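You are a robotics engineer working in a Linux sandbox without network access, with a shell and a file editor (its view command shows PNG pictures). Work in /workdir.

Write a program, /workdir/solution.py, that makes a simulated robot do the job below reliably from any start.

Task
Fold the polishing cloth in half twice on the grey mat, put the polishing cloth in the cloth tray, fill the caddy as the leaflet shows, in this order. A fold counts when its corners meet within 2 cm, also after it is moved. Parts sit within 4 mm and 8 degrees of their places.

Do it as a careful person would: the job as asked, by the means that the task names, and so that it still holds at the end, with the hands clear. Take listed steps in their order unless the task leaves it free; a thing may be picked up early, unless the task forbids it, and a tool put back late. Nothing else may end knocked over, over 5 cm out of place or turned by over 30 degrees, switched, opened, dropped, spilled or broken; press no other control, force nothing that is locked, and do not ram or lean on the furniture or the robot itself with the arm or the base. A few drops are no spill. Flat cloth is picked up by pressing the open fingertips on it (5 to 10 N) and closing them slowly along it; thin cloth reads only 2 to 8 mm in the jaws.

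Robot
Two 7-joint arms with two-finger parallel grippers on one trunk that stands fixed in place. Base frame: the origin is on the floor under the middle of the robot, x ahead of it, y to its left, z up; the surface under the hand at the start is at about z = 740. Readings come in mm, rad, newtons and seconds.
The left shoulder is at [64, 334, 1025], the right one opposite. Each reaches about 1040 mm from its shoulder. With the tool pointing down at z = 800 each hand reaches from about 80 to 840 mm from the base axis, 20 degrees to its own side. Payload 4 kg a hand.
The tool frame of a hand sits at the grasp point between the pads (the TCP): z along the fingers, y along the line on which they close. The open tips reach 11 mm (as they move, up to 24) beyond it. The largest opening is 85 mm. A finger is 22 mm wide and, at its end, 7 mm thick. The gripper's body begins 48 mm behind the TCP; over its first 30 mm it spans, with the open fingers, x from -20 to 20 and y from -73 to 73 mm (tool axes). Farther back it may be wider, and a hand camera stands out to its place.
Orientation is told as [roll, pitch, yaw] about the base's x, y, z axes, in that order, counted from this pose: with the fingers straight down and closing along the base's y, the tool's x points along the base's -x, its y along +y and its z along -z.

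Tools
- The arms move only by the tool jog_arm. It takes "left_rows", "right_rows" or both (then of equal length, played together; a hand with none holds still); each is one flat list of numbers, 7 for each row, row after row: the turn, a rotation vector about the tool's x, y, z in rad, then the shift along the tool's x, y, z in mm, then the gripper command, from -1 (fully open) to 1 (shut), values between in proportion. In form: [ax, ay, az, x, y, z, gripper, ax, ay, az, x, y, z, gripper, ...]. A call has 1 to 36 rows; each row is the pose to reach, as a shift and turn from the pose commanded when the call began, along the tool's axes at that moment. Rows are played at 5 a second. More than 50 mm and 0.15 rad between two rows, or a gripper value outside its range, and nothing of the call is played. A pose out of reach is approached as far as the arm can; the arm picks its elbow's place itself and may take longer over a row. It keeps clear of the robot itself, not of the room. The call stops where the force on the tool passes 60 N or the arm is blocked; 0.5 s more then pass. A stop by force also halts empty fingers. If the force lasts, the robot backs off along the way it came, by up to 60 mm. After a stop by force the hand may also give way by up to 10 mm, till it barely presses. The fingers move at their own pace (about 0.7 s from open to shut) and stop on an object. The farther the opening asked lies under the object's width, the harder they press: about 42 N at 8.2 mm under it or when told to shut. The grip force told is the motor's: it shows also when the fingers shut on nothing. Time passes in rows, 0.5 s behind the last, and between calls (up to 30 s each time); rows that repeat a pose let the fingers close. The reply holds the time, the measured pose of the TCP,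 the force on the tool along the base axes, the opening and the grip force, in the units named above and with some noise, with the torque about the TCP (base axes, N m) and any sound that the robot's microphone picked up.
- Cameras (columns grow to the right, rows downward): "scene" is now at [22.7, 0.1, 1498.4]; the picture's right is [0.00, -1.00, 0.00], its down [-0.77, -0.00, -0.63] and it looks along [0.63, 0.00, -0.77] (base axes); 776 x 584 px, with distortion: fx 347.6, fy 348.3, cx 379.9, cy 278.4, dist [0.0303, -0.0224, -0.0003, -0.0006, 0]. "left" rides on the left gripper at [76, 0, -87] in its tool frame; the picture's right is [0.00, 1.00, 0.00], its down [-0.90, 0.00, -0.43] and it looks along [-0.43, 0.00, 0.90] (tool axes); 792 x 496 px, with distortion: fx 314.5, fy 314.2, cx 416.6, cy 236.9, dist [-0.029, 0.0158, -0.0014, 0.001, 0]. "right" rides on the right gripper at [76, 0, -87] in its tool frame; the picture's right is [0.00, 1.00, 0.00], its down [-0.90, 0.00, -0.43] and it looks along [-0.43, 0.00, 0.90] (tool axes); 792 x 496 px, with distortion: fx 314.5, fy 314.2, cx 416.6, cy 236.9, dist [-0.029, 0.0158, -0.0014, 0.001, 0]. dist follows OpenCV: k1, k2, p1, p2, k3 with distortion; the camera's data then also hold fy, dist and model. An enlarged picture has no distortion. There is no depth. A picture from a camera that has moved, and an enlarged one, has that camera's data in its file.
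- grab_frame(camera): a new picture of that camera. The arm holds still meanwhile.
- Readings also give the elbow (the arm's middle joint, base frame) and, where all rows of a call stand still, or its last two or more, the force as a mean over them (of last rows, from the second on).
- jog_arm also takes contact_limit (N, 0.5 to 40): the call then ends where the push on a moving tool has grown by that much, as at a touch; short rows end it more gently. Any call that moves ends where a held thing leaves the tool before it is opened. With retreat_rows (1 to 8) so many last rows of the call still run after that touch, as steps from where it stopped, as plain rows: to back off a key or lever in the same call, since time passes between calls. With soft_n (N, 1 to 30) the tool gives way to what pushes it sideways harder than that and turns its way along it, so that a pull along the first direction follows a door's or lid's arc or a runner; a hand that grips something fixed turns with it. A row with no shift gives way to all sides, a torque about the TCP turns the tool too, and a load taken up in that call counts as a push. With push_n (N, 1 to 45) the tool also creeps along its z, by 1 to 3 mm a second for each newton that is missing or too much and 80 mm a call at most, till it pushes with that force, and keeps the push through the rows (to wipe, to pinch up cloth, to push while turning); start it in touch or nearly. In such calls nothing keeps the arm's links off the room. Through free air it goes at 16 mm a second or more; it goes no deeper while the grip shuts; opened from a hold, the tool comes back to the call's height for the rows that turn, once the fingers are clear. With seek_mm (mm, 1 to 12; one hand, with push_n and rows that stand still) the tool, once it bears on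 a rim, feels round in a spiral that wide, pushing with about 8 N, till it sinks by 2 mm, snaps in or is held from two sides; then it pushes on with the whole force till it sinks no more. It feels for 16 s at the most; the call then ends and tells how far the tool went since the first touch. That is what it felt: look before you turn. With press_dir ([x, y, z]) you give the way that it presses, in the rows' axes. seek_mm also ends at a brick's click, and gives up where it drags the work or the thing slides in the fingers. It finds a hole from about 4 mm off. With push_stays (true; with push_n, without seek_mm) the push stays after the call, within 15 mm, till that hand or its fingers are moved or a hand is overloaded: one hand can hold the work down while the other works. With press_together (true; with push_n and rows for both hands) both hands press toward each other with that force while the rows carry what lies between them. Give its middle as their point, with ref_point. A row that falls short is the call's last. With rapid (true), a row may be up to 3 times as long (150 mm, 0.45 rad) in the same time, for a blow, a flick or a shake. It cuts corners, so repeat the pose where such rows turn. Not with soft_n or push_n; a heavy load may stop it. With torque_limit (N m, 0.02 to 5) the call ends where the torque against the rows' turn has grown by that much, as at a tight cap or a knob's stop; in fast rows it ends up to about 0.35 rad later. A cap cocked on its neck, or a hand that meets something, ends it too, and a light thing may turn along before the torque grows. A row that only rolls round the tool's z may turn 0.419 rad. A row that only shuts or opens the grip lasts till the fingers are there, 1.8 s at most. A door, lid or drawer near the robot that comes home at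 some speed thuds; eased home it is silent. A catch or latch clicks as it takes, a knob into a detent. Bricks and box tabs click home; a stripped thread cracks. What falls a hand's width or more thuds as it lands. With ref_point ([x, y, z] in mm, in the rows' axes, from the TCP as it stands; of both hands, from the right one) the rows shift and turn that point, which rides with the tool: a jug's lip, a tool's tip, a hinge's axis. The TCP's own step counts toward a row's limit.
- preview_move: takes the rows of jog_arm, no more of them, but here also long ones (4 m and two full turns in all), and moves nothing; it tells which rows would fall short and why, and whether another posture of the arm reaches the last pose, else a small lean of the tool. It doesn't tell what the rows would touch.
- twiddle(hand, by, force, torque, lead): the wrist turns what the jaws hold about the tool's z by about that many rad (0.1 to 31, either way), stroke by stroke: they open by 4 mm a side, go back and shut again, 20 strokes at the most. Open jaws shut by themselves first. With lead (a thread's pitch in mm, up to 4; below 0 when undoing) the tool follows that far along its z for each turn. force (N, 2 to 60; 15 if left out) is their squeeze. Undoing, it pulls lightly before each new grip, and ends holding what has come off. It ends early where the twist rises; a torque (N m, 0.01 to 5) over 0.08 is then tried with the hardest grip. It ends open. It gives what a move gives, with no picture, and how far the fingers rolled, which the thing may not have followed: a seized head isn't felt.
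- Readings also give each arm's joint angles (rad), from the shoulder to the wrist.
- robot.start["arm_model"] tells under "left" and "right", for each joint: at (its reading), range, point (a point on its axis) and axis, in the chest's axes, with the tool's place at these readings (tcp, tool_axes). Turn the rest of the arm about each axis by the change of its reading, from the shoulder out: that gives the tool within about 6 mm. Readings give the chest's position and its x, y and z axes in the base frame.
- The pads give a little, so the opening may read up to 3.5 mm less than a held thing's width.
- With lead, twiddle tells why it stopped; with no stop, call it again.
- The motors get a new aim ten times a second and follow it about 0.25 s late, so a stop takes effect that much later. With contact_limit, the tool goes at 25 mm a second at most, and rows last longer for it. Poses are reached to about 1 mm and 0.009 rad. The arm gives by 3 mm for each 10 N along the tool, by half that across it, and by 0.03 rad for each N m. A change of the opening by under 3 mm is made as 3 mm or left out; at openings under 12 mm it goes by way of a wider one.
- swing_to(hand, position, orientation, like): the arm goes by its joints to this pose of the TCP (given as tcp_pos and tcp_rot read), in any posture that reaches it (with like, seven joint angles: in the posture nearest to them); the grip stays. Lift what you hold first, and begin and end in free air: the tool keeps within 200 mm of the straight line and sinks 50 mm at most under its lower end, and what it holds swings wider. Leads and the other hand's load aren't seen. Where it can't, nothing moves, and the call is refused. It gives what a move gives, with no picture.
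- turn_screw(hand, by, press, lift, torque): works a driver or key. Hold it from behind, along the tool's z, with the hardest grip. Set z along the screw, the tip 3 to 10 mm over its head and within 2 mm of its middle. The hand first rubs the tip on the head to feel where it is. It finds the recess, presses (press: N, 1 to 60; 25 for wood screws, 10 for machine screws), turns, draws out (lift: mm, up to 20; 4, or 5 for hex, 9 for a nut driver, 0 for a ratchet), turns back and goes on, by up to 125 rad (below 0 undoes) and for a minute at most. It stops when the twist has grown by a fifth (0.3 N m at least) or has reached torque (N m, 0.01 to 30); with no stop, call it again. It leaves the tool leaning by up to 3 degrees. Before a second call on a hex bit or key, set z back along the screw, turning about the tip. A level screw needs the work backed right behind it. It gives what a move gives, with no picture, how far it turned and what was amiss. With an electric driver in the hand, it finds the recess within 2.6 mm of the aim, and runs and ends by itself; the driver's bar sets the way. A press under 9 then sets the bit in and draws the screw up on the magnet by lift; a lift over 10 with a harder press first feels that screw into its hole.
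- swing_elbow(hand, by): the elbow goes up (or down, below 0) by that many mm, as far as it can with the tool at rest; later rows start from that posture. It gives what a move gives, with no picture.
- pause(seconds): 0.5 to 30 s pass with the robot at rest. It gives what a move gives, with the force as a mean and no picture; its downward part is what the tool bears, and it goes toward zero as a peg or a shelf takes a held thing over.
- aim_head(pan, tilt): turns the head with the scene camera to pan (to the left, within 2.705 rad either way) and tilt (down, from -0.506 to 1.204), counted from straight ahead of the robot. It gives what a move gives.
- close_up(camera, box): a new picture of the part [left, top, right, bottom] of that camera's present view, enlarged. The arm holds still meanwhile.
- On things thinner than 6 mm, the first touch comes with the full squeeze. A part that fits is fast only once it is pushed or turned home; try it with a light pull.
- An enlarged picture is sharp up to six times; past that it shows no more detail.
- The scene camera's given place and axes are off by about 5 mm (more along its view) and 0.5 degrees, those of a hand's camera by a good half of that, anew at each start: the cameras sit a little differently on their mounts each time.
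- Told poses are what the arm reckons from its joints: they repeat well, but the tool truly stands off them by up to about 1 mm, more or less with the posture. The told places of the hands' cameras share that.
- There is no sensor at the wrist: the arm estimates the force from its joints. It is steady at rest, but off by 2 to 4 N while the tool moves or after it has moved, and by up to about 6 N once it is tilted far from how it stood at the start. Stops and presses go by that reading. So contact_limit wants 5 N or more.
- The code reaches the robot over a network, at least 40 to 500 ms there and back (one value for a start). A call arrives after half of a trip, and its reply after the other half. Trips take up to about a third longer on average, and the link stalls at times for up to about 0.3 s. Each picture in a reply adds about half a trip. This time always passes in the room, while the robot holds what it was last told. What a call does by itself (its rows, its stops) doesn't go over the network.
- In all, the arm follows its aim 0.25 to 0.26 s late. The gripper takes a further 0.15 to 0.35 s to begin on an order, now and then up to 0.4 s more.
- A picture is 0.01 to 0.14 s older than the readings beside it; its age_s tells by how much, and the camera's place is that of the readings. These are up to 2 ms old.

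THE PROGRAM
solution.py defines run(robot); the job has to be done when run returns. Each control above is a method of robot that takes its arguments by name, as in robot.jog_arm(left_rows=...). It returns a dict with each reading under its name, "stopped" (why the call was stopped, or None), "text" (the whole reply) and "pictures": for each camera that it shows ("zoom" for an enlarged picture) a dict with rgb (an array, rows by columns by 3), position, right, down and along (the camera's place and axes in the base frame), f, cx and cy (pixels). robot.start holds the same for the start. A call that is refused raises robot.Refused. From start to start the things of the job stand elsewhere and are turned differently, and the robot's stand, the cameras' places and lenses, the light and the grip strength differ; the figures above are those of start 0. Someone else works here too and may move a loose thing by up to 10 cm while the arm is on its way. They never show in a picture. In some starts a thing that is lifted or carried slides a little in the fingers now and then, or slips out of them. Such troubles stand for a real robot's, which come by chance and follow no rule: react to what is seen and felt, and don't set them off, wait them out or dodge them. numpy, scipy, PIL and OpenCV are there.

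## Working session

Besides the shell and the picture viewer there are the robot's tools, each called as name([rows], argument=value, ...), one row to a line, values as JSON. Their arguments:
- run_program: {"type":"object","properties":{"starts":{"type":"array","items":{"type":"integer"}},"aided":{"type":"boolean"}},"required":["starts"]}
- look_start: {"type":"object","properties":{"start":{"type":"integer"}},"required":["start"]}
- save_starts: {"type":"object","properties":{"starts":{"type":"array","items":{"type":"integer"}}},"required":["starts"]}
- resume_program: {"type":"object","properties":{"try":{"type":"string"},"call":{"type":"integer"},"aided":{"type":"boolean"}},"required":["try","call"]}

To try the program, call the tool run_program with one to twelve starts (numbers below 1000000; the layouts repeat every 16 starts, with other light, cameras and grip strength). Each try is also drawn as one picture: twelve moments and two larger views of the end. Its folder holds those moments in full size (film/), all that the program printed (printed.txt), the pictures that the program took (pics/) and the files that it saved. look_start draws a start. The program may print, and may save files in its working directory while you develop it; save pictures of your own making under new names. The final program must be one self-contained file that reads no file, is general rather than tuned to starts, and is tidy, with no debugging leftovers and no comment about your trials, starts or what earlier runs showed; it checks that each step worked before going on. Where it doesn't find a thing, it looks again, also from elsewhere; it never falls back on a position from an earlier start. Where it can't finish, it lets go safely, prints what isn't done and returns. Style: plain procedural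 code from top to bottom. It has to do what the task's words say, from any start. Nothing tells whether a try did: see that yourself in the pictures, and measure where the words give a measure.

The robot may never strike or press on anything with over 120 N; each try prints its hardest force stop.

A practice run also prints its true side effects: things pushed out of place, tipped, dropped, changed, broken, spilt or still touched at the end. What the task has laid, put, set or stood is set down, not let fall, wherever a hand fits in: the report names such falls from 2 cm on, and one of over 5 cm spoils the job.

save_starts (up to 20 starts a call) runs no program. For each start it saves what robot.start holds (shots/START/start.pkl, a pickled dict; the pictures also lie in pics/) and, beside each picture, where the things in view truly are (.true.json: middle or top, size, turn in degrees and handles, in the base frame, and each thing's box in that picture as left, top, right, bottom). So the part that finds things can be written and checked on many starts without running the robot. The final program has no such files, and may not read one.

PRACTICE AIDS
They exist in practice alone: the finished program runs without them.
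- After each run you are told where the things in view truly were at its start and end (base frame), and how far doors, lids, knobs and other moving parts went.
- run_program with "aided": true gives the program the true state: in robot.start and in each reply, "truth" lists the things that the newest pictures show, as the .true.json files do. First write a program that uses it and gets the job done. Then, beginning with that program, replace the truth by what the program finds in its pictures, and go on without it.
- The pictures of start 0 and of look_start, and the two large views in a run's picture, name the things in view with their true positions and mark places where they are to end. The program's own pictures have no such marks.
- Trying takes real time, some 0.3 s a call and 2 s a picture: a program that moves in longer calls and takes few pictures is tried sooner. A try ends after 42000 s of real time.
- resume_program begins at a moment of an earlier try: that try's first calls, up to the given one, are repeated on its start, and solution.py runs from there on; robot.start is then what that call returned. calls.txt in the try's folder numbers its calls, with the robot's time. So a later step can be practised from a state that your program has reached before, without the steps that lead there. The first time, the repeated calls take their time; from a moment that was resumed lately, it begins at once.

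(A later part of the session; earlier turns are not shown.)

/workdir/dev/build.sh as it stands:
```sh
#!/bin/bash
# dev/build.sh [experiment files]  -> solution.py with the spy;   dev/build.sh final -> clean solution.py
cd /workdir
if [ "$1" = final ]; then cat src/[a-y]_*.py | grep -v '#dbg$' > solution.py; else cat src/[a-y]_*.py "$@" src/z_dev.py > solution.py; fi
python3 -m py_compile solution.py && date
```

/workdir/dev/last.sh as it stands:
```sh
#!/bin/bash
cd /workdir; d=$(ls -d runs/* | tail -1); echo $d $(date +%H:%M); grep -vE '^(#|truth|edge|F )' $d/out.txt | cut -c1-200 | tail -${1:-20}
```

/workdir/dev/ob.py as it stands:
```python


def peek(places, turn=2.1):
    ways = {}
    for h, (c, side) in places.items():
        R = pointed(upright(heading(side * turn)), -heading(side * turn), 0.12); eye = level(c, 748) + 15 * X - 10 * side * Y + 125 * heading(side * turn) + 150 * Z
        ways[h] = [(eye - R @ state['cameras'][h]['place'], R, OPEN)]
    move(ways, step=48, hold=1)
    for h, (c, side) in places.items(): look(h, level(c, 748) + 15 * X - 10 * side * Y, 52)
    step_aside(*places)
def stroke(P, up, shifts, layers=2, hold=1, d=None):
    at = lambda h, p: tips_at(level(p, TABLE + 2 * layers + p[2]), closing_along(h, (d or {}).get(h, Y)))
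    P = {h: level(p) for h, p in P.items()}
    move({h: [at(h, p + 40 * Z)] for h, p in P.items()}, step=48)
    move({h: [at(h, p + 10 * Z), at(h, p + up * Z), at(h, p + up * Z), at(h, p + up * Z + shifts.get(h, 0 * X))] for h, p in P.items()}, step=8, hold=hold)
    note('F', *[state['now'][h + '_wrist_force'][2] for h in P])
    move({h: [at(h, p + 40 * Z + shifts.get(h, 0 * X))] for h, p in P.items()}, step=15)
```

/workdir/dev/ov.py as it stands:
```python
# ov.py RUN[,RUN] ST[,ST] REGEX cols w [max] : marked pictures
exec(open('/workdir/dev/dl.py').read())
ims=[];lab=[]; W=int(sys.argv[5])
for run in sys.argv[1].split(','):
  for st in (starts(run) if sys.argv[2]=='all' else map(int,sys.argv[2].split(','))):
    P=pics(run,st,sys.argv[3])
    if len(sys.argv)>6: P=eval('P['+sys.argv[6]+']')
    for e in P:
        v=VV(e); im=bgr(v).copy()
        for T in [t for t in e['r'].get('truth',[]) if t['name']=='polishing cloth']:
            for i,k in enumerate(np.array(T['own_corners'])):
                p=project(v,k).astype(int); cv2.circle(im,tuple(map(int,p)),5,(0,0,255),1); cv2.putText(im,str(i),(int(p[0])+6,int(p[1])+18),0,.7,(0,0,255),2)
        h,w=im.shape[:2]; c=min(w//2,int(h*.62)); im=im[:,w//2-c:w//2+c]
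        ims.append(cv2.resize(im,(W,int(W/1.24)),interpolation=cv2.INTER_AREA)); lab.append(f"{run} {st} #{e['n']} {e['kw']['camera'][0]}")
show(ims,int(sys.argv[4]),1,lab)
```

resume_program(try="019_start961", call=77, aided=true)

```text
start 961: the program ran to its end; ended at 220 s after 40 calls; force stops 0; side effects: none; picture: runs/024_start961/film.png
truly, at the start (base frame, mm): polishing cloth middle [484.0, -39.0, 759.0], its own corners [[577.0, -45.0, 747.0], [541.0, -118.0, 747.0], [396.0, -44.0, 741.0], [453.0, 78.0, 741.0]], 27% lying open; grey mat top [648.0, -35.0, 740.0], turned -90.0 degrees; tray top [518.0, 300.0, 744.0], turned -90.0 degrees; four-hole caddy middle [572.0, -216.0, 754.0], turned -157.0 degrees; cleaner bottle middle [709.0, -330.0, 796.0], turned 71.0 degrees; dust blower middle [333.0, -321.0, 804.0], turned 40.0 degrees; swab tube middle [501.0, -363.0, 782.0], turned 31.0 degrees; lens brush middle [415.0, -286.0, 748.0], turned 94.0 degrees; cloth tray middle [518.0, 300.0, 751.0], turned -90.0 degrees; caddy leaflet middle [819.0, -48.0, 873.0], turned -109.0 degrees
truly, at the end (base frame, mm): polishing cloth middle [472.0, -116.0, 747.0], its own corners [[392.0, -190.0, 744.0], [398.0, -171.0, 744.0], [402.0, -173.0, 741.0], [399.0, -185.0, 751.0]], 26% lying open; grey mat top [648.0, -35.0, 740.0], turned -90.0 degrees; tray top [518.0, 300.0, 744.0], turned -90.0 degrees; four-hole caddy middle [572.0, -317.0, 754.0], turned -157.0 degrees; cleaner bottle middle [709.0, -330.0, 796.0], turned 71.0 degrees; dust blower middle [333.0, -321.0, 804.0], turned 40.0 degrees; swab tube middle [501.0, -363.0, 782.0], turned 31.0 degrees; lens brush middle [415.0, -286.0, 748.0], turned 94.0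 degrees; cloth tray middle [518.0, 300.0, 751.0], turned -90.0 degrees; scrap tray middle [588.0, 530.0, 754.0], turned -90.0 degrees
```

```bash
cd /workdir; dev/last.sh; echo "PEEK=1; VAR=dict(near=50,bite=32)" > dev/var.py; dev/build.sh dev/res.py dev/ob.py dev/i4.py dev/var.py
```

```text
runs/024_start961 21:09
K back [[-8,151,11],[-2,-151,11],[2,-166,1],[-9,146,1]] 17 0.20 1.00
K right [[-17,141,10],[3,-164,13],[2,-166,1],[-9,146,1]] 17 0.50 1.60
W 2 4.50
W 2 3.20
K laid2 [[16,-115,27],[12,-150,14],[7,-160,1],[23,-113,24]] 36 -0.20 -0.20
K fold2 [[-2,-176,5],[3,-157,5],[7,-160,1],[9,-169,16]] 32 -1.40 1.20
K pat45 [[-3,-176,5],[3,-157,4],[7,-160,1],[5,-170,15]] 32 -0.50 1.20
K pat12 [[-3,-177,4],[3,-158,4],[7,-160,1],[4,-172,11]] 31 -0.80 1.60
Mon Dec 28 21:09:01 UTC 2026
```

resume_program(try="019_start961", call=77, aided=true)

```text
start 961: the program ran to its end; ended at 221 s after 40 calls; force stops 0; side effects: none; picture: runs/025_start961/film.png
truly, at the start (base frame, mm): polishing cloth middle [484.0, -39.0, 759.0], its own corners [[577.0, -45.0, 747.0], [541.0, -118.0, 747.0], [396.0, -44.0, 741.0], [453.0, 78.0, 741.0]], 27% lying open; grey mat top [648.0, -35.0, 740.0], turned -90.0 degrees; tray top [518.0, 300.0, 744.0], turned -90.0 degrees; four-hole caddy middle [572.0, -216.0, 754.0], turned -157.0 degrees; cleaner bottle middle [709.0, -330.0, 796.0], turned 71.0 degrees; dust blower middle [333.0, -321.0, 804.0], turned 40.0 degrees; swab tube middle [501.0, -363.0, 782.0], turned 31.0 degrees; lens brush middle [415.0, -286.0, 748.0], turned 94.0 degrees; cloth tray middle [518.0, 300.0, 751.0], turned -90.0 degrees; caddy leaflet middle [819.0, -48.0, 873.0], turned -109.0 degrees
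truly, at the end (base frame, mm): polishing cloth middle [472.0, -112.0, 746.0], its own corners [[397.0, -194.0, 741.0], [393.0, -182.0, 745.0], [397.0, -180.0, 741.0], [525.0, -74.0, 749.0]], 27% lying open; grey mat top [648.0, -35.0, 740.0], turned -90.0 degrees; tray top [518.0, 300.0, 744.0], turned -90.0 degrees; four-hole caddy middle [572.0, -317.0, 754.0], turned -157.0 degrees; cleaner bottle middle [709.0, -330.0, 796.0], turned 71.0 degrees; dust blower middle [333.0, -321.0, 804.0], turned 40.0 degrees; swab tube middle [501.0, -363.0, 782.0], turned 31.0 degrees; lens brush middle [415.0, -286.0, 748.0], turned 94.0 degrees; cloth tray middle [518.0, 300.0, 751.0], turned -90.0 degrees; scrap tray middle [588.0, 530.0, 754.0], turned -90.0 degrees
```

```bash
cd /workdir; dev/last.sh; python3 dev/ov.py 024,025 961 'peek|K<flip' 4 380 ':3:2]+[P[1],P[-1]][:0]+[P[-1],P[-2]][0:' 
```

```text
runs/025_start961 21:18
K back [[-9,150,11],[-1,-152,12],[2,-166,1],[-10,145,1]] 17 0.80 1.30
K right [[-18,140,10],[3,-165,13],[2,-167,1],[-10,145,1]] 17 0.80 1.70
W 2 3.20
W 2 2.80
K laid2 [[27,-157,29],[6,-161,13],[2,-167,1],[124,-37,21]] 32 1.00 1.50
K fold2 [[6,-179,3],[-1,-168,6],[2,-167,1],[130,-61,9]] 31 -1.10 -0.80
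K pat45 [[4,-180,1],[-2,-168,5],[2,-167,1],[130,-61,9]] 31 -0.10 -0.80
K pat12 [[2,-181,1],[-2,-169,5],[2,-167,1],[130,-61,9]] 31 0.10 0.40
```

View /workdir/view/a.png

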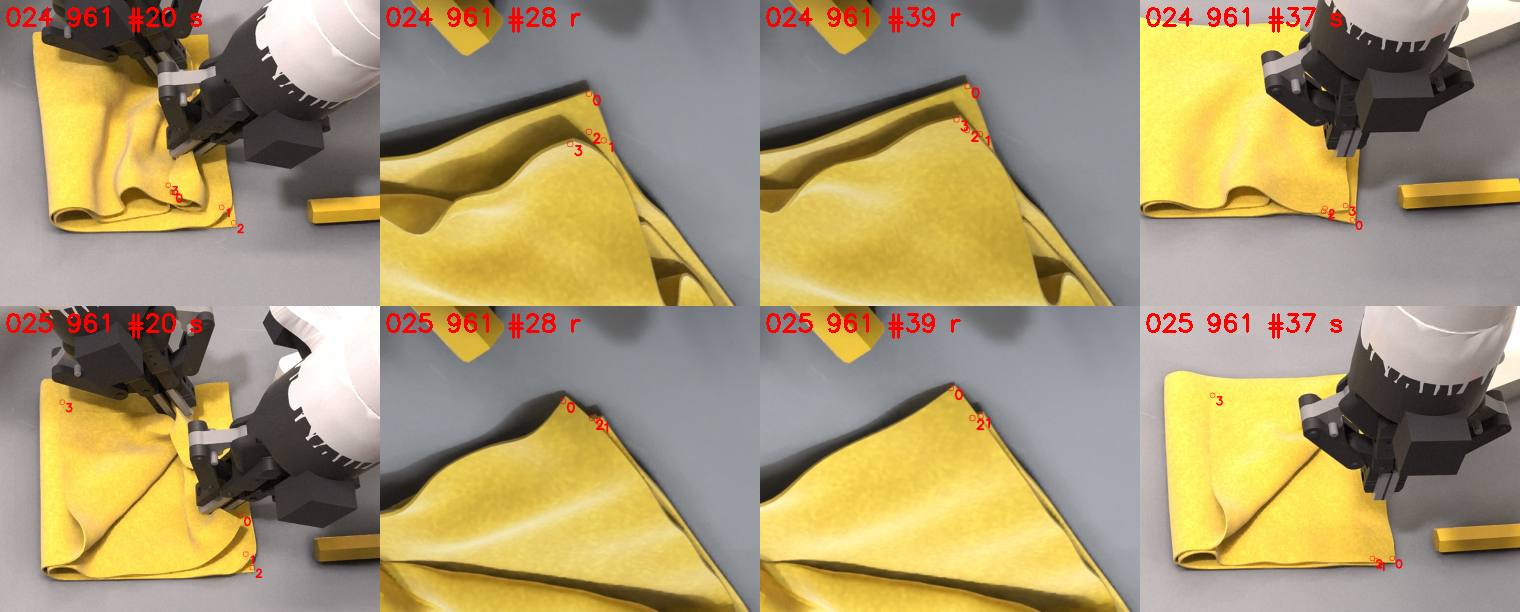

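```bash
cd /workdir
grep -B4 FAILED runs/019_start867/out.txt | cut -c1-230; grep -B3 FAILED runs/019_start1028/out.txt | cut -c1-260; grep -E '^(truth|origin)' runs/019_start909/out.txt runs/019_start956/out.txt | cut -d: -f2; python3 dev/ov.py 019 909,956,888 'lay_out' 5 300
```

```text
edge [-24,157,0] [6,-144,0] [9,6,6]
depth 149.52
#84 [174 1856] jog_a sweep<pinch<fold_again |l [566.2,143.6,781.6] F[-2,1,-1] w66.2 e[342,200,1309] j1.00 
#85 [176 1860] jog_a sweep<pinch<fold_again |l [566.3,142.3,774.6] F[-3,0,3] w67.0 e[345,195,1304] j1.01 stopped in row 5 (left hand): the force on the tool changed by as much as was asked; the commanded pose now lies on the row's
FAILED second 6 a finger met something on its way to the cloth
truth [[255,162,37],[261,-131,58],[5,-157,3],[-13,151,1]]
edge [-15,151,0] [3,-156,0] [2.74,3.55,3.74]
#87 [186 1944] jog_a carry<fold_once<first |l [521.0,37.7,801.2] F[-1,-2,2] w0.0 e[322,223,1336] j0.84 |r [536.4,-267.6,800.3] F[0,-1,2] w2.4 e[331,-332,1347] j0.75 stopped in row 12 (left hand): the held thing left the tool; the commanded pose is now the meas
FAILED first 4 the cloth slipped
origin [404,-116,740] 348.76
truth [[202,-34,12],[178,-106,2],[35,-60,1],[113,59,2]]
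truth [[91,79,26],[13,-43,4],[261,-30,23],[264,112,36]]
truth [[43,64,3],[189,-163,68],[195,35,46],[191,211,53]]
truth [[263,148,72],[262,-138,59],[20,-124,2],[-6,153,1]]
truth [[260,138,71],[30,119,9],[41,-186,1],[256,-83,68]]
truth [[260,172,71],[30,154,10],[42,-152,1],[256,-48,69]]
origin [455,-15,740] 400.22
truth [[147,36,17],[114,-50,1],[-10,27,1],[78,123,3]]
truth [[34,42,1],[11,-91,3],[262,-67,79],[271,139,53]]
truth [[-0,19,1],[191,-175,70],[218,-35,29],[196,230,69]]
truth [[263,149,62],[263,-145,61],[25,-114,1],[-18,134,1]]
truth [[-29,146,2],[18,-155,1],[29,-117,1],[-18,134,1]]
truth [[82,-165,1],[16,-149,1],[22,-117,1],[41,-153,22]]
truth [[108,220,5],[91,265,16],[91,229,5],[111,270,24]]
```

View /workdir/view/a.png

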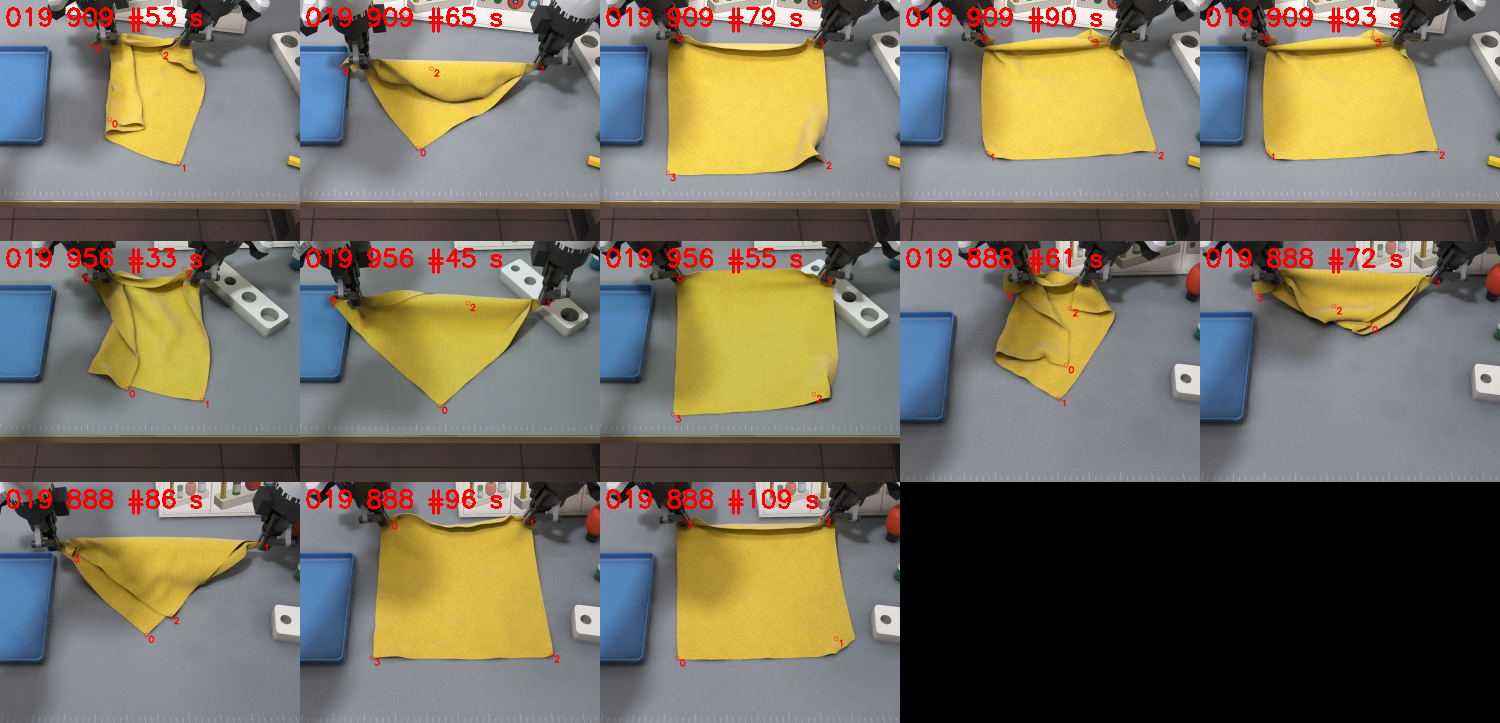

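```bash
cd /workdir; wc -l src/*.py dev/*.py; cat src/g_cloth.py
```

```text
   244 src/a_core.py
   112 src/c_camera.py
   186 src/d_things.py
   122 src/e_paths.py
   318 src/f_parts.py
   351 src/g_cloth.py
   107 src/x_run.py
    51 src/z_dev.py
    13 dev/cam.py
     6 dev/crop.py
    19 dev/cz.py
     9 dev/cz2.py
    25 dev/dl.py
    33 dev/dmg.py
    20 dev/e1.py
    27 dev/e2.py
    62 dev/e3.py
    27 dev/e4.py
    99 dev/e5.py
   107 dev/e6.py
    16 dev/e7.py
    48 dev/e8.py
     8 dev/ed.py
    78 dev/fake.py
    24 dev/g1.py
     6 dev/g2.py
    30 dev/h1.py
    92 dev/h2.py
    63 dev/h3.py
    50 dev/h4.py
    22 dev/i1.py
    13 dev/i2.py
    23 dev/i3.py
    37 dev/i4.py
    16 dev/kin.py
    31 dev/logs.py
    23 dev/maps.py
    16 dev/montage.py
    17 dev/ob.py
    15 dev/ov.py
   179 dev/p1.py
    62 dev/p2.py
   105 dev/p3.py
   152 dev/p4.py
     8 dev/p5.py
    21 dev/q1.py
     7 dev/q10.py
     8 dev/q11.py
    23 dev/q12.py
    15 dev/q13.py
     6 dev/q14.py
     9 dev/q15.py
    12 dev/q16.py
    12 dev/q17.py
    16 dev/q18.py
    14 dev/q2.py
    15 dev/q3.py
    18 dev/q4.py
    19 dev/q5.py
    20 dev/q6.py
    28 dev/q7.py
    22 dev/q8.py
    24 dev/q9.py
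    25 dev/res.py
    16 dev/rows.py
    16 dev/showlog.py
    13 dev/truth.py
    15 dev/v1.py
     1 dev/var.py
   189 dev/xbase.py
    52 dev/xh.py
  3688 total


# ---------------------------------------------------------------- room for the cloth

def spot(ahead, left, up=0.0):
    """A place counted from where the middle of the cloth's near edge is to lie."""
    return state["origin"] + vec(ahead, left, up)


def intrusion(spheres, depth, half_width):
    """How far these balls reach into a patch of the folding area."""
    ahead, left, _ = (spheres[:, :3] - state["origin"]).T
    return np.max(np.minimum(depth - ahead, left + half_width) + spheres[:, 3])


def in_the_way(name, foot, axis):
    return intrusion(part_spheres(name, foot, axis), 370, 255 if axis[2] > 0.9 else 180) > 0


def find_tray_again():
    tray = find_tray(look("scene", state["tray"], 330))
    need(tray is not None, "the tray is not to be seen")
    state["tray"], state["tray turn"] = tray


def make_room():
    """Choose the folding area, to the right of the tray, and move out of it whatever is in the way."""
    for _ in range(7):
        survey()
        find_tray_again()
        edge = state["tray"][1] - TRAY[0] / 2 * (1 + abs(np.sin(state["tray turn"])))
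        state["origin"] = vec(np.clip(395, state["front"] + 55, state["front"] + 120), min(edge - 200, state["wall"] + 530), TABLE)
        name = next((name for name, place in state["parts"].items() if in_the_way(name, *place)), None)
        middle, angle = state["caddy"]
        if name:
            standing = state["parts"][name][1][2] > 0.9 or name != "lens brush"
            goals = [place for p in free_spots(name, lambda p: p[1] < spot(0, -200)[1])
                     for place in ([(p, Z)] if standing else [lying(name, *p[:2], turn) for turn in (np.pi, -np.pi / 2)])]
            others = obstacles(name)
            _, goal = best_goal(name, [goal for goal in goals if not in_the_way(name, *goal) and distance(part_spheres(name, *goal), others) > 15
                                       and on_mat(goal[0], 15) and on_mat(goal[0] + 125 * goal[1], 15)][:12])
            need(goal, f"there is no place to put the {name}")
            shift_part(name, *goal)
        elif intrusion(caddy_spheres(middle, angle), 190, 185) > 0:
            shifts = sorted((vec(x, -y, 0) for x in range(0, 200, 10) for y in range(0, 160, 10)), key=norm)
            patches = [(200, 197)] + [(162, 172)] * bool(intrusion(caddy_spheres(middle, angle), 150, 160) > 0)
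            if not shift_caddy([shift for patch in patches for shift in shifts if intrusion(caddy_spheres(middle + shift, angle), *patch) < 0]):
                return
        else:
            return


def return_caddy():
    """Carry the caddy back if it had to make way for the cloth."""
    for _ in range(3):
        if norm(state["caddy shift"]) > 20:
            survey()
            shift_caddy([-share * state["caddy shift"] for share in (1, 0.8, 0.6)])


# ---------------------------------------------------------------- seeing the cloth

def cloth_outline(centre, radius):
    """The outline of the cloth as the head sees it against the mat, with a point for each mm or so."""
    view = look("scene", centre, radius)
    cells = grid(state["front"] + np.arange(-2, 520), state["wall"] + np.arange(40, MAT[1] + 40), TABLE + 2)
    yellow = np.pad(evidence(view, "yellow")[1:-1, 1:-1], 1, constant_values=-1)
    if "lens brush" in state["parts"]:
        foot, axis = state["parts"]["lens brush"]
        handle = project(view, foot + rings([(-4, 12), (90, 12)]) @ axes_along(axis).T)
        cv2.fillConvexPoly(yellow, cv2.convexHull(handle.astype(np.int32)), -1)
    mask = cv2.morphologyEx((sample(view, yellow, cells) > 0).astype(np.uint8), cv2.MORPH_CLOSE, np.ones((3, 3)))
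    contours = [c for c in cv2.findContours(mask, cv2.RETR_EXTERNAL, cv2.CHAIN_APPROX_NONE)[0] if cv2.contourArea(c) > 3000]
    need(contours, "the cloth is not to be seen")
    columns, rows = max(contours, key=cv2.contourArea)[:, 0].T
    note('truth', true_corners() - state['origin'] if TRUTH else 0) #dbg
    return level(cells[0, 0], TABLE) + np.column_stack([rows, columns, 0 * rows])


def tip_toward(outline, way):
    """The cloth's farthest point that way, and the way into the cloth from there."""
    points = np.roll(outline, -np.argmax(outline @ way), axis=0)
    inward = unit(unit(points[35:70].mean(axis=0) - points[0]) + unit(points[-70:-35].mean(axis=0) - points[0]) - 0.3 * unit(way))
    return points[0], inward


def corner_toward(outline, way):
    """The cloth's corner that way, and how far in mm it is from a flat, square one."""
    points = np.roll(outline, -np.argmax(outline @ way), axis=0)[:, :2].astype(np.float32)
    lines = [cv2.fitLine(side, cv2.DIST_HUBER, 0, 0.01, 0.01)[:, 0] for side in (points[18:85], points[-85:-18])]
    normals = np.array([(line[1], -line[0]) for line in lines])
    meeting = np.linalg.lstsq(normals, [normal @ line[2:] for normal, line in zip(normals, lines)], rcond=None)[0]
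    gaps = np.linalg.norm(points - meeting, axis=1)
    return level(points[gaps.argmin()], TABLE), gaps.min() + 25 * abs(normals[0] @ normals[1])


def near_edge(outline):
    """The cloth's near corners by hand, the ways along that edge (leftward) and off it, and the worst flaw in mm."""
    found = {hand: corner_toward(outline, SIDE[hand] * Y - X) for hand in HANDS}
    corners = {hand: found[hand][0] for hand in HANDS}
    along = unit(corners["left"] - corners["right"])
    flaws = [flaw for _, flaw in found.values()] + [abs(norm(corners["left"] - corners["right"]) - CLOTH) / 2]
    note('edge', *[c - state['origin'] for c in corners.values()], np.array(flaws)) #dbg
    return corners, along, np.cross(along, Z), max(flaws)


# ---------------------------------------------------------------- handling the cloth

def slant(hand, inward, forward=0.0):
    """The tool closing along x, with its camera outward and its fingers pointing inward and forward."""
    return pointed(pointed(upright(SIDE[hand] * Y), -SIDE[hand] * Y, inward), X, forward)


def closing_along(hand, way):
    """The tool straight down and closing that way, with its camera outward or away from the robot."""
    side = np.cross(Z, way)
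    return upright(side * np.sign(side @ (X + 1.5 * SIDE[hand] * Y)))


def within_reach(hand, place):
    return norm(level(place - SHOULDER[hand])) < 735


def step_aside(*hands):
    """Take the hands up and out to their own sides."""
    need(move({hand: [(level(state["aim"][hand][0], max(state["aim"][hand][0][2], 830)),), (spot(20, SIDE[hand] * 300, 190), upright(X), 30)]
               for hand in hands}, step=48), "a hand was stopped on its way")


def sweep(grips, layers, tilt):
    """Pin the cloth with one finger and sweep its edge against that finger with the other, which is tilted down a little."""
    press = 2 + 0.8 * (layers > 1)
    above, down, shut = {}, {}, {}
    for hand, (edge, inward, bite) in grips.items():
        R, gap = closing_along(hand, inward), bite + 10 + 2 * layers
        stretch = level(edge + bite * inward - SHOULDER[hand])
        lean = np.clip((norm(stretch) - 705) / 250, 0.15 * (OTHER[hand] in state["pinching"] and R[0, 0] > 0.95), 0.2)
        R = pointed(pointed(R, inward, tilt), R[:, 0], lean * np.sign(stretch @ R[:, 0]))

        def at(opening, height=0):
            reach = bite - opening / 2
            return tips_at(level(edge + reach * inward, TABLE + height - press + 10 * lean + (opening / 2 + 7) * tilt), R, opening)
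        above[hand], down[hand] = [at(gap, 100)] * bool(norm(tips(hand) - edge) > 60) + [at(gap, 26)], at(gap)
        shut[hand] = [at(opening) for opening in np.linspace(gap, 0, 7)[1:]]
    need(move(above, step=48), "a hand was stopped on its way to the cloth")
    move(down, step=6, hold=1, contact_limit=22)
    need(all(tips(hand)[2] < TABLE + 14 for hand in grips), "a finger met something on its way to the cloth")
    note('F', *[state['now'][hand + '_wrist_force'][2] for hand in grips]) #dbg
    move(shut, hold=2)
    note('W', layers, *[width(hand) for hand in grips]) #dbg
    state["pinching"].update({hand: bite for hand, (_, _, bite) in grips.items()})


def pinch(grips, layers=1):
    """Take hold of the cloth; a grip is a point of its edge, the way into it and how far in to pin it.

    A hand that shuts on nothing tries again with more tilt. Returns whether all hold.
    """
    tilt = 0.012 if layers == 1 else 0.02 * layers
    for more in (0, 0.02, 0.035):
        sweep(grips, layers, tilt + more)
        grips = {hand: (edge, inward, bite + 3) for hand, (edge, inward, bite) in grips.items() if width(hand) < 0.9}
        if not grips:
            return True
        move({hand: (state["aim"][hand][0] + 20 * Z,) for hand in grips})
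    return False


def release(*hands):
    """Open the fingers a little and draw them up without dragging the cloth."""
    move({hand: (state["aim"][hand][0] + 3 * Z, None, 24) for hand in hands}, hold=1)
    ways = {}
    for hand in hands:
        p, R = state["aim"][hand]
        ways[hand] = [(p + 25 * Z - 8 * level(R[:, 2]), None, 36), (p + 70 * Z - 20 * level(R[:, 2]),)]
        state["pinching"].pop(hand, None)
    move(ways, step=20)


def carry(ways, **options):
    """Move the fingertips that pinch the cloth through these places and rotations."""
    arrived = move({hand: [tips_at(p, R) for p, R in way] for hand, way in ways.items()}, **options)
    need(all(width(hand) > 0.7 for hand in ways), "the cloth slipped")
    need(arrived or "contact_limit" in options, "a hand was stopped as it carried the cloth")


def carry_abreast(span, way, aside=0.0, **options):
    """Carry the cloth with the hands side by side; the way is a list of (ahead, up, slant)."""
    carry({hand: [(spot(ahead, aside + SIDE[hand] * span / 2, up), slant(hand, inward, inward / 5 + max(spot(ahead, 0)[0] - 680, 0) / 400))
                  for ahead, up, inward in way] for hand in HANDS}, **options)


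def lay_out(span, aside=0.0):
    """Lay the hanging cloth down away from the robot, so that its lowest part is nearest, and look at it."""
    if span > 330:
        carry_abreast(span, [(-20, 235, 0.5), (40, 175, 0.3), (155, 85, 0.15)], step=30)
        carry_abreast(span - 15, [(190, 62, 0.12)])
    else:
        carry_abreast(span, [(-20, 298, 0.6), (85, 205, 0.6), (225, 80, 0.3), (262, 52, 0.3)], aside, step=30)
    return cloth_outline(spot(110, 0), 230)


def take_near_side():
    """Pinch the cloth as it lies: its nearest tip with the right hand, its edge near the leftmost tip with the left."""
    step_aside(*HANDS)
    outline = cloth_outline(spot(150, 40), 400)
    near, inward = tip_toward(outline, -X - 0.5 * Y)
    left = tip_toward(outline, Y)[0]
    along = unit(left - near)
    back = np.cross(along, Z)
    side = outline[np.abs((left - outline) @ along - 55) < 2]
    need(pinch({"right": (near, inward, 33)}), "the fingers can't get hold of the cloth")
    carry({"right": [(tips("right") + 8 * Z, pointed(state["aim"]["right"][1], Y - 0.5 * X, 0.3))]})
    need(pinch({"left": (side[np.argmin(side @ back)], back, 38)}), "the fingers can't get hold of the cloth")


def hang_taut():
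    """Lift the cloth by both grips and draw them apart till it is taut. Returns their distance."""
    span = min(norm(tips("left") - tips("right")), 380)
    carry_abreast(span, [(110, 150, 0.3), (90, 340, 0.6), (-20, 365, 0.6)], hold=1)
    carry_abreast(min(span + 120, 410), [(-20, 365, 0.6)], step=2.2, contact_limit=5)
    note('taut', span, norm(tips("left") - tips("right")), state['now']['left_wrist_force'], state['now']['right_wrist_force']) #dbg
    span = norm(tips("left") - tips("right")) - 5
    carry_abreast(span, [(-20, 365, 0.6)], hold=4)
    return span


def spread(rounds=7):
    """Lay the cloth out flat, whatever state it is in, and keep hold of its far corners. Returns its outline.

    Whichever way a cloth hangs, its lowest point is a corner. So each hand in turn takes the lowest point,
    till they hold the two ends of one edge.
    """
    take_near_side()
    hand, by_corner = "right", dict.fromkeys(HANDS, False)
    for _ in range(rounds):
        span = hang_taut()
        outline = lay_out(span)
        corners, along, back, flaw = near_edge(outline)
        if span < 310 and along[1] > 0.9 and flaw < 30:
            if all(by_corner.values()) and span > 250:
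                off_centre = (corners["left"] + corners["right"])[1] / 2 - spot(0, 0)[1]
                if abs(off_centre) > 12:
                    carry_abreast(span, [(105, 260, 0.6), (55, 335, 0.6), (-20, 335, 0.6)], -off_centre, hold=5)
                    outline = lay_out(span, -off_centre)
                return outline
            carry_abreast(span, [(235, 36, 0.3)])
            release(*HANDS)
            step_aside(*HANDS)
            outline = cloth_outline(spot(110, 0), 230)
            corners, along, back, _ = near_edge(outline)
            grips = {hand: (corners[hand], unit(back - SIDE[hand] * along), 32) for hand in HANDS}
            flaws = {hand: corner_toward(outline, SIDE[hand] * Y - X)[1] for hand in HANDS}
        else:
            tip, inward = tip_toward(outline, -X)
            ahead, left, _ = tip - state["origin"]
            if -SIDE[hand] * left > min(120, 150 - 1.2 * ahead) or not within_reach(hand, tip + 32 * inward):
                hand = OTHER[hand]
            if span <= 330:
                carry_abreast(span, [(240, 48, 0.6)])
            release(hand)
            grips, flaws = {hand: (tip, inward, 32)}, {hand: corner_toward(outline, -X)[1]}
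            note('tip', hand, tip - state['origin'], inward, flaws[hand]) #dbg
            hand = OTHER[hand]
        need(pinch(grips), "the fingers can't get hold of the cloth")
        by_corner.update({hand: flaw < 14 and width(hand) < 3.6 for hand, flaw in flaws.items()})
    raise Failed("the cloth won't lie flat")


def fold_once(outline, overshoot=8, wider=5, tilt=0.25):
    """Bring the far corners, which the hands hold, back onto the near ones."""
    corners, along, back, _ = near_edge(outline)
    span = np.clip(norm(tips("left") - tips("right")), 262, 285)
    middle, ways = (corners["left"] + corners["right"]) / 2, {}
    for hand in HANDS:
        inset = state["pinching"][hand] / np.sqrt(2) - overshoot
        R0 = state["aim"][hand][1]
        turn = turn_between(R0, pointed(closing_along(hand, back - SIDE[hand] * along), 0.1 * back - SIDE[hand] * along, tilt))
        ways[hand] = [(middle + ahead * back + SIDE[hand] * (span / 2 + share * wider) * along + up * Z, Rotation.from_rotvec(turn * share).as_matrix() @ R0)
                      for ahead, up, share in ((240, 78, 0), (190, 105, 0.1), (140, 110, 0.3), (75, 80, 0.6), (inset + 14, 35, 0.9), (inset, 10, 1))]
    carry(ways, step=30, hold=1)
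    release(*HANDS)
    return corners, along, back


def pat(places, layers):
    """Tip over what stands up at the top layer's rim and press it flat; a place is a point of the rim and the way in."""
    def way(*stops):
        return {hand: [tips_at(level(place + inside * inward, TABLE + 2 * layers + up), closing_along(hand, inward)) for inside, up in stops]
                for hand, (place, inward) in places.items()}

    need(move(way((46, 70), (46, 20)), step=48), "a hand was stopped on its way to the cloth")
    move(way((12, 17), (8, 8), (8, -3.5)), step=10, hold=2)
    note('F', *[state['now'][hand + '_wrist_force'][2] for hand in places]) #dbg
    move(way((8, 15), (8, 70)))


def fold_again(near=30, tilt=0.55, bite=44, wipe=True, far=16, overshoot=3):
    """Take the left end of the doubled cloth with both hands and turn it over onto the right end, like a page."""
    outline = cloth_outline(spot(80, 0), 200)
    corners, along, back, _ = near_edge(outline)

    def rim(end, ahead):
        points = outline[np.abs((outline - corners[end]) @ back - ahead) < 6]
        return corners[end] + ahead * back + SIDE[end] * np.max(SIDE[end] * (points - corners[end]) @ along) * along

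    depth = np.max(((outline - corners["left"]) @ back)[(corners["left"] - outline) @ along < 60]) - 7
    note('depth', depth) #dbg
    need(130 < depth < 180, "the first fold is not in half")
    places = {"left": depth - far, "right": near}
    for hand, ahead in places.items():
        need(pinch({hand: (rim("left", ahead), -along, bite)}, layers=2), "the fingers missed the cloth")
        if hand == "left":
            carry({hand: [(tips(hand) + 14 * Z, pointed(pointed(upright(back), -back, 0.2), -along, 0.85))]})
    ends = {hand: rim("right", ahead - 2) + (state["pinching"][hand] - 2 - overshoot) * along for hand, ahead in places.items()}
    ends["right"] = corners["right"] + (near - 2) * back + ((corners["left"] - tips("right")) @ along - 2 - overshoot) * along
    short = (norm(level(ends["left"] - SHOULDER["left"])) - 690) / 290
    lasts = {"left": pointed(pointed(upright(back), back, np.clip(short / 2, -0.15, 0.2)), -along, max(short + 0.1, 0.85 - tilt)),
             "right": pointed(pointed(upright(back), back, 0.15 + np.clip(short / 2, 0, 0.15)), along, tilt)}
    ways = {}
    for hand, end in ends.items():
        start, first = level(tips(hand), TABLE), state["aim"][hand][1]
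        turn = turn_between(first, lasts[hand])
        ways[hand] = [(start + share * (end - start) + up * Z, Rotation.from_rotvec(turn * share).as_matrix() @ first)
                      for share, up in ((0.1, 42), (0.3, 95), (0.5, 117), (0.7, 95), (0.88, 48), (1, 17))]
    carry(ways, step=30, hold=1)
    snap('laid2', spot(80, -80), 150) #dbg
    move({hand: (state["aim"][hand][0] + 3 * Z, None, 26) for hand in HANDS}, hold=1)
    state["pinching"].clear()
    away = {hand: -42 * along + 3 * Z if wipe else -35 * state["aim"][hand][1][:, 2] - 10 * along for hand in HANDS}
    move({hand: [(state["aim"][hand][0] + away[hand],), (state["aim"][hand][0] + away[hand] + 60 * Z + 40 * Y * (hand == "left"), pointed(upright(X), X, 0.15) if hand == "right" else None)] for hand in HANDS}, step=15)
    step_aside(*HANDS)
    return corners["right"], along, back, depth


def put_in_tray(lift=70, bite=45):
    """Take the folded cloth by its last crease and draw it into the tray."""
    find_tray_again()
    outline = cloth_outline(spot(80, -70), 150)
    far, near = (corner_toward(outline, Y + side * X)[0] for side in (1, -1))
    inward = np.cross(unit(far - near), Z)
    crease = (far + near) / 2 - 5 * X
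    crease = outline[np.argmin(np.linalg.norm(outline - crease, axis=1))]
    need(pinch({"left": (crease, inward, bite)}, layers=3), "the fingers missed the folded cloth")
    left = heading(state["tray turn"] + np.pi / 2)
    R, end = pointed(closing_along("left", left), -left, 0.5), state["tray"] + (86 - bite) * left
    way = [tips("left") + vec(20, 10, 30), end - 190 * left + lift * Z, end - 60 * left + lift * Z, end + 20 * Z]
    carry({"left": [(p, R) for p in way]}, step=25, hold=1)
    release("left")
    move({"left": (spot(-20, 480, 200), upright(X))})
    cloth_outline(state["tray"], 150)
```

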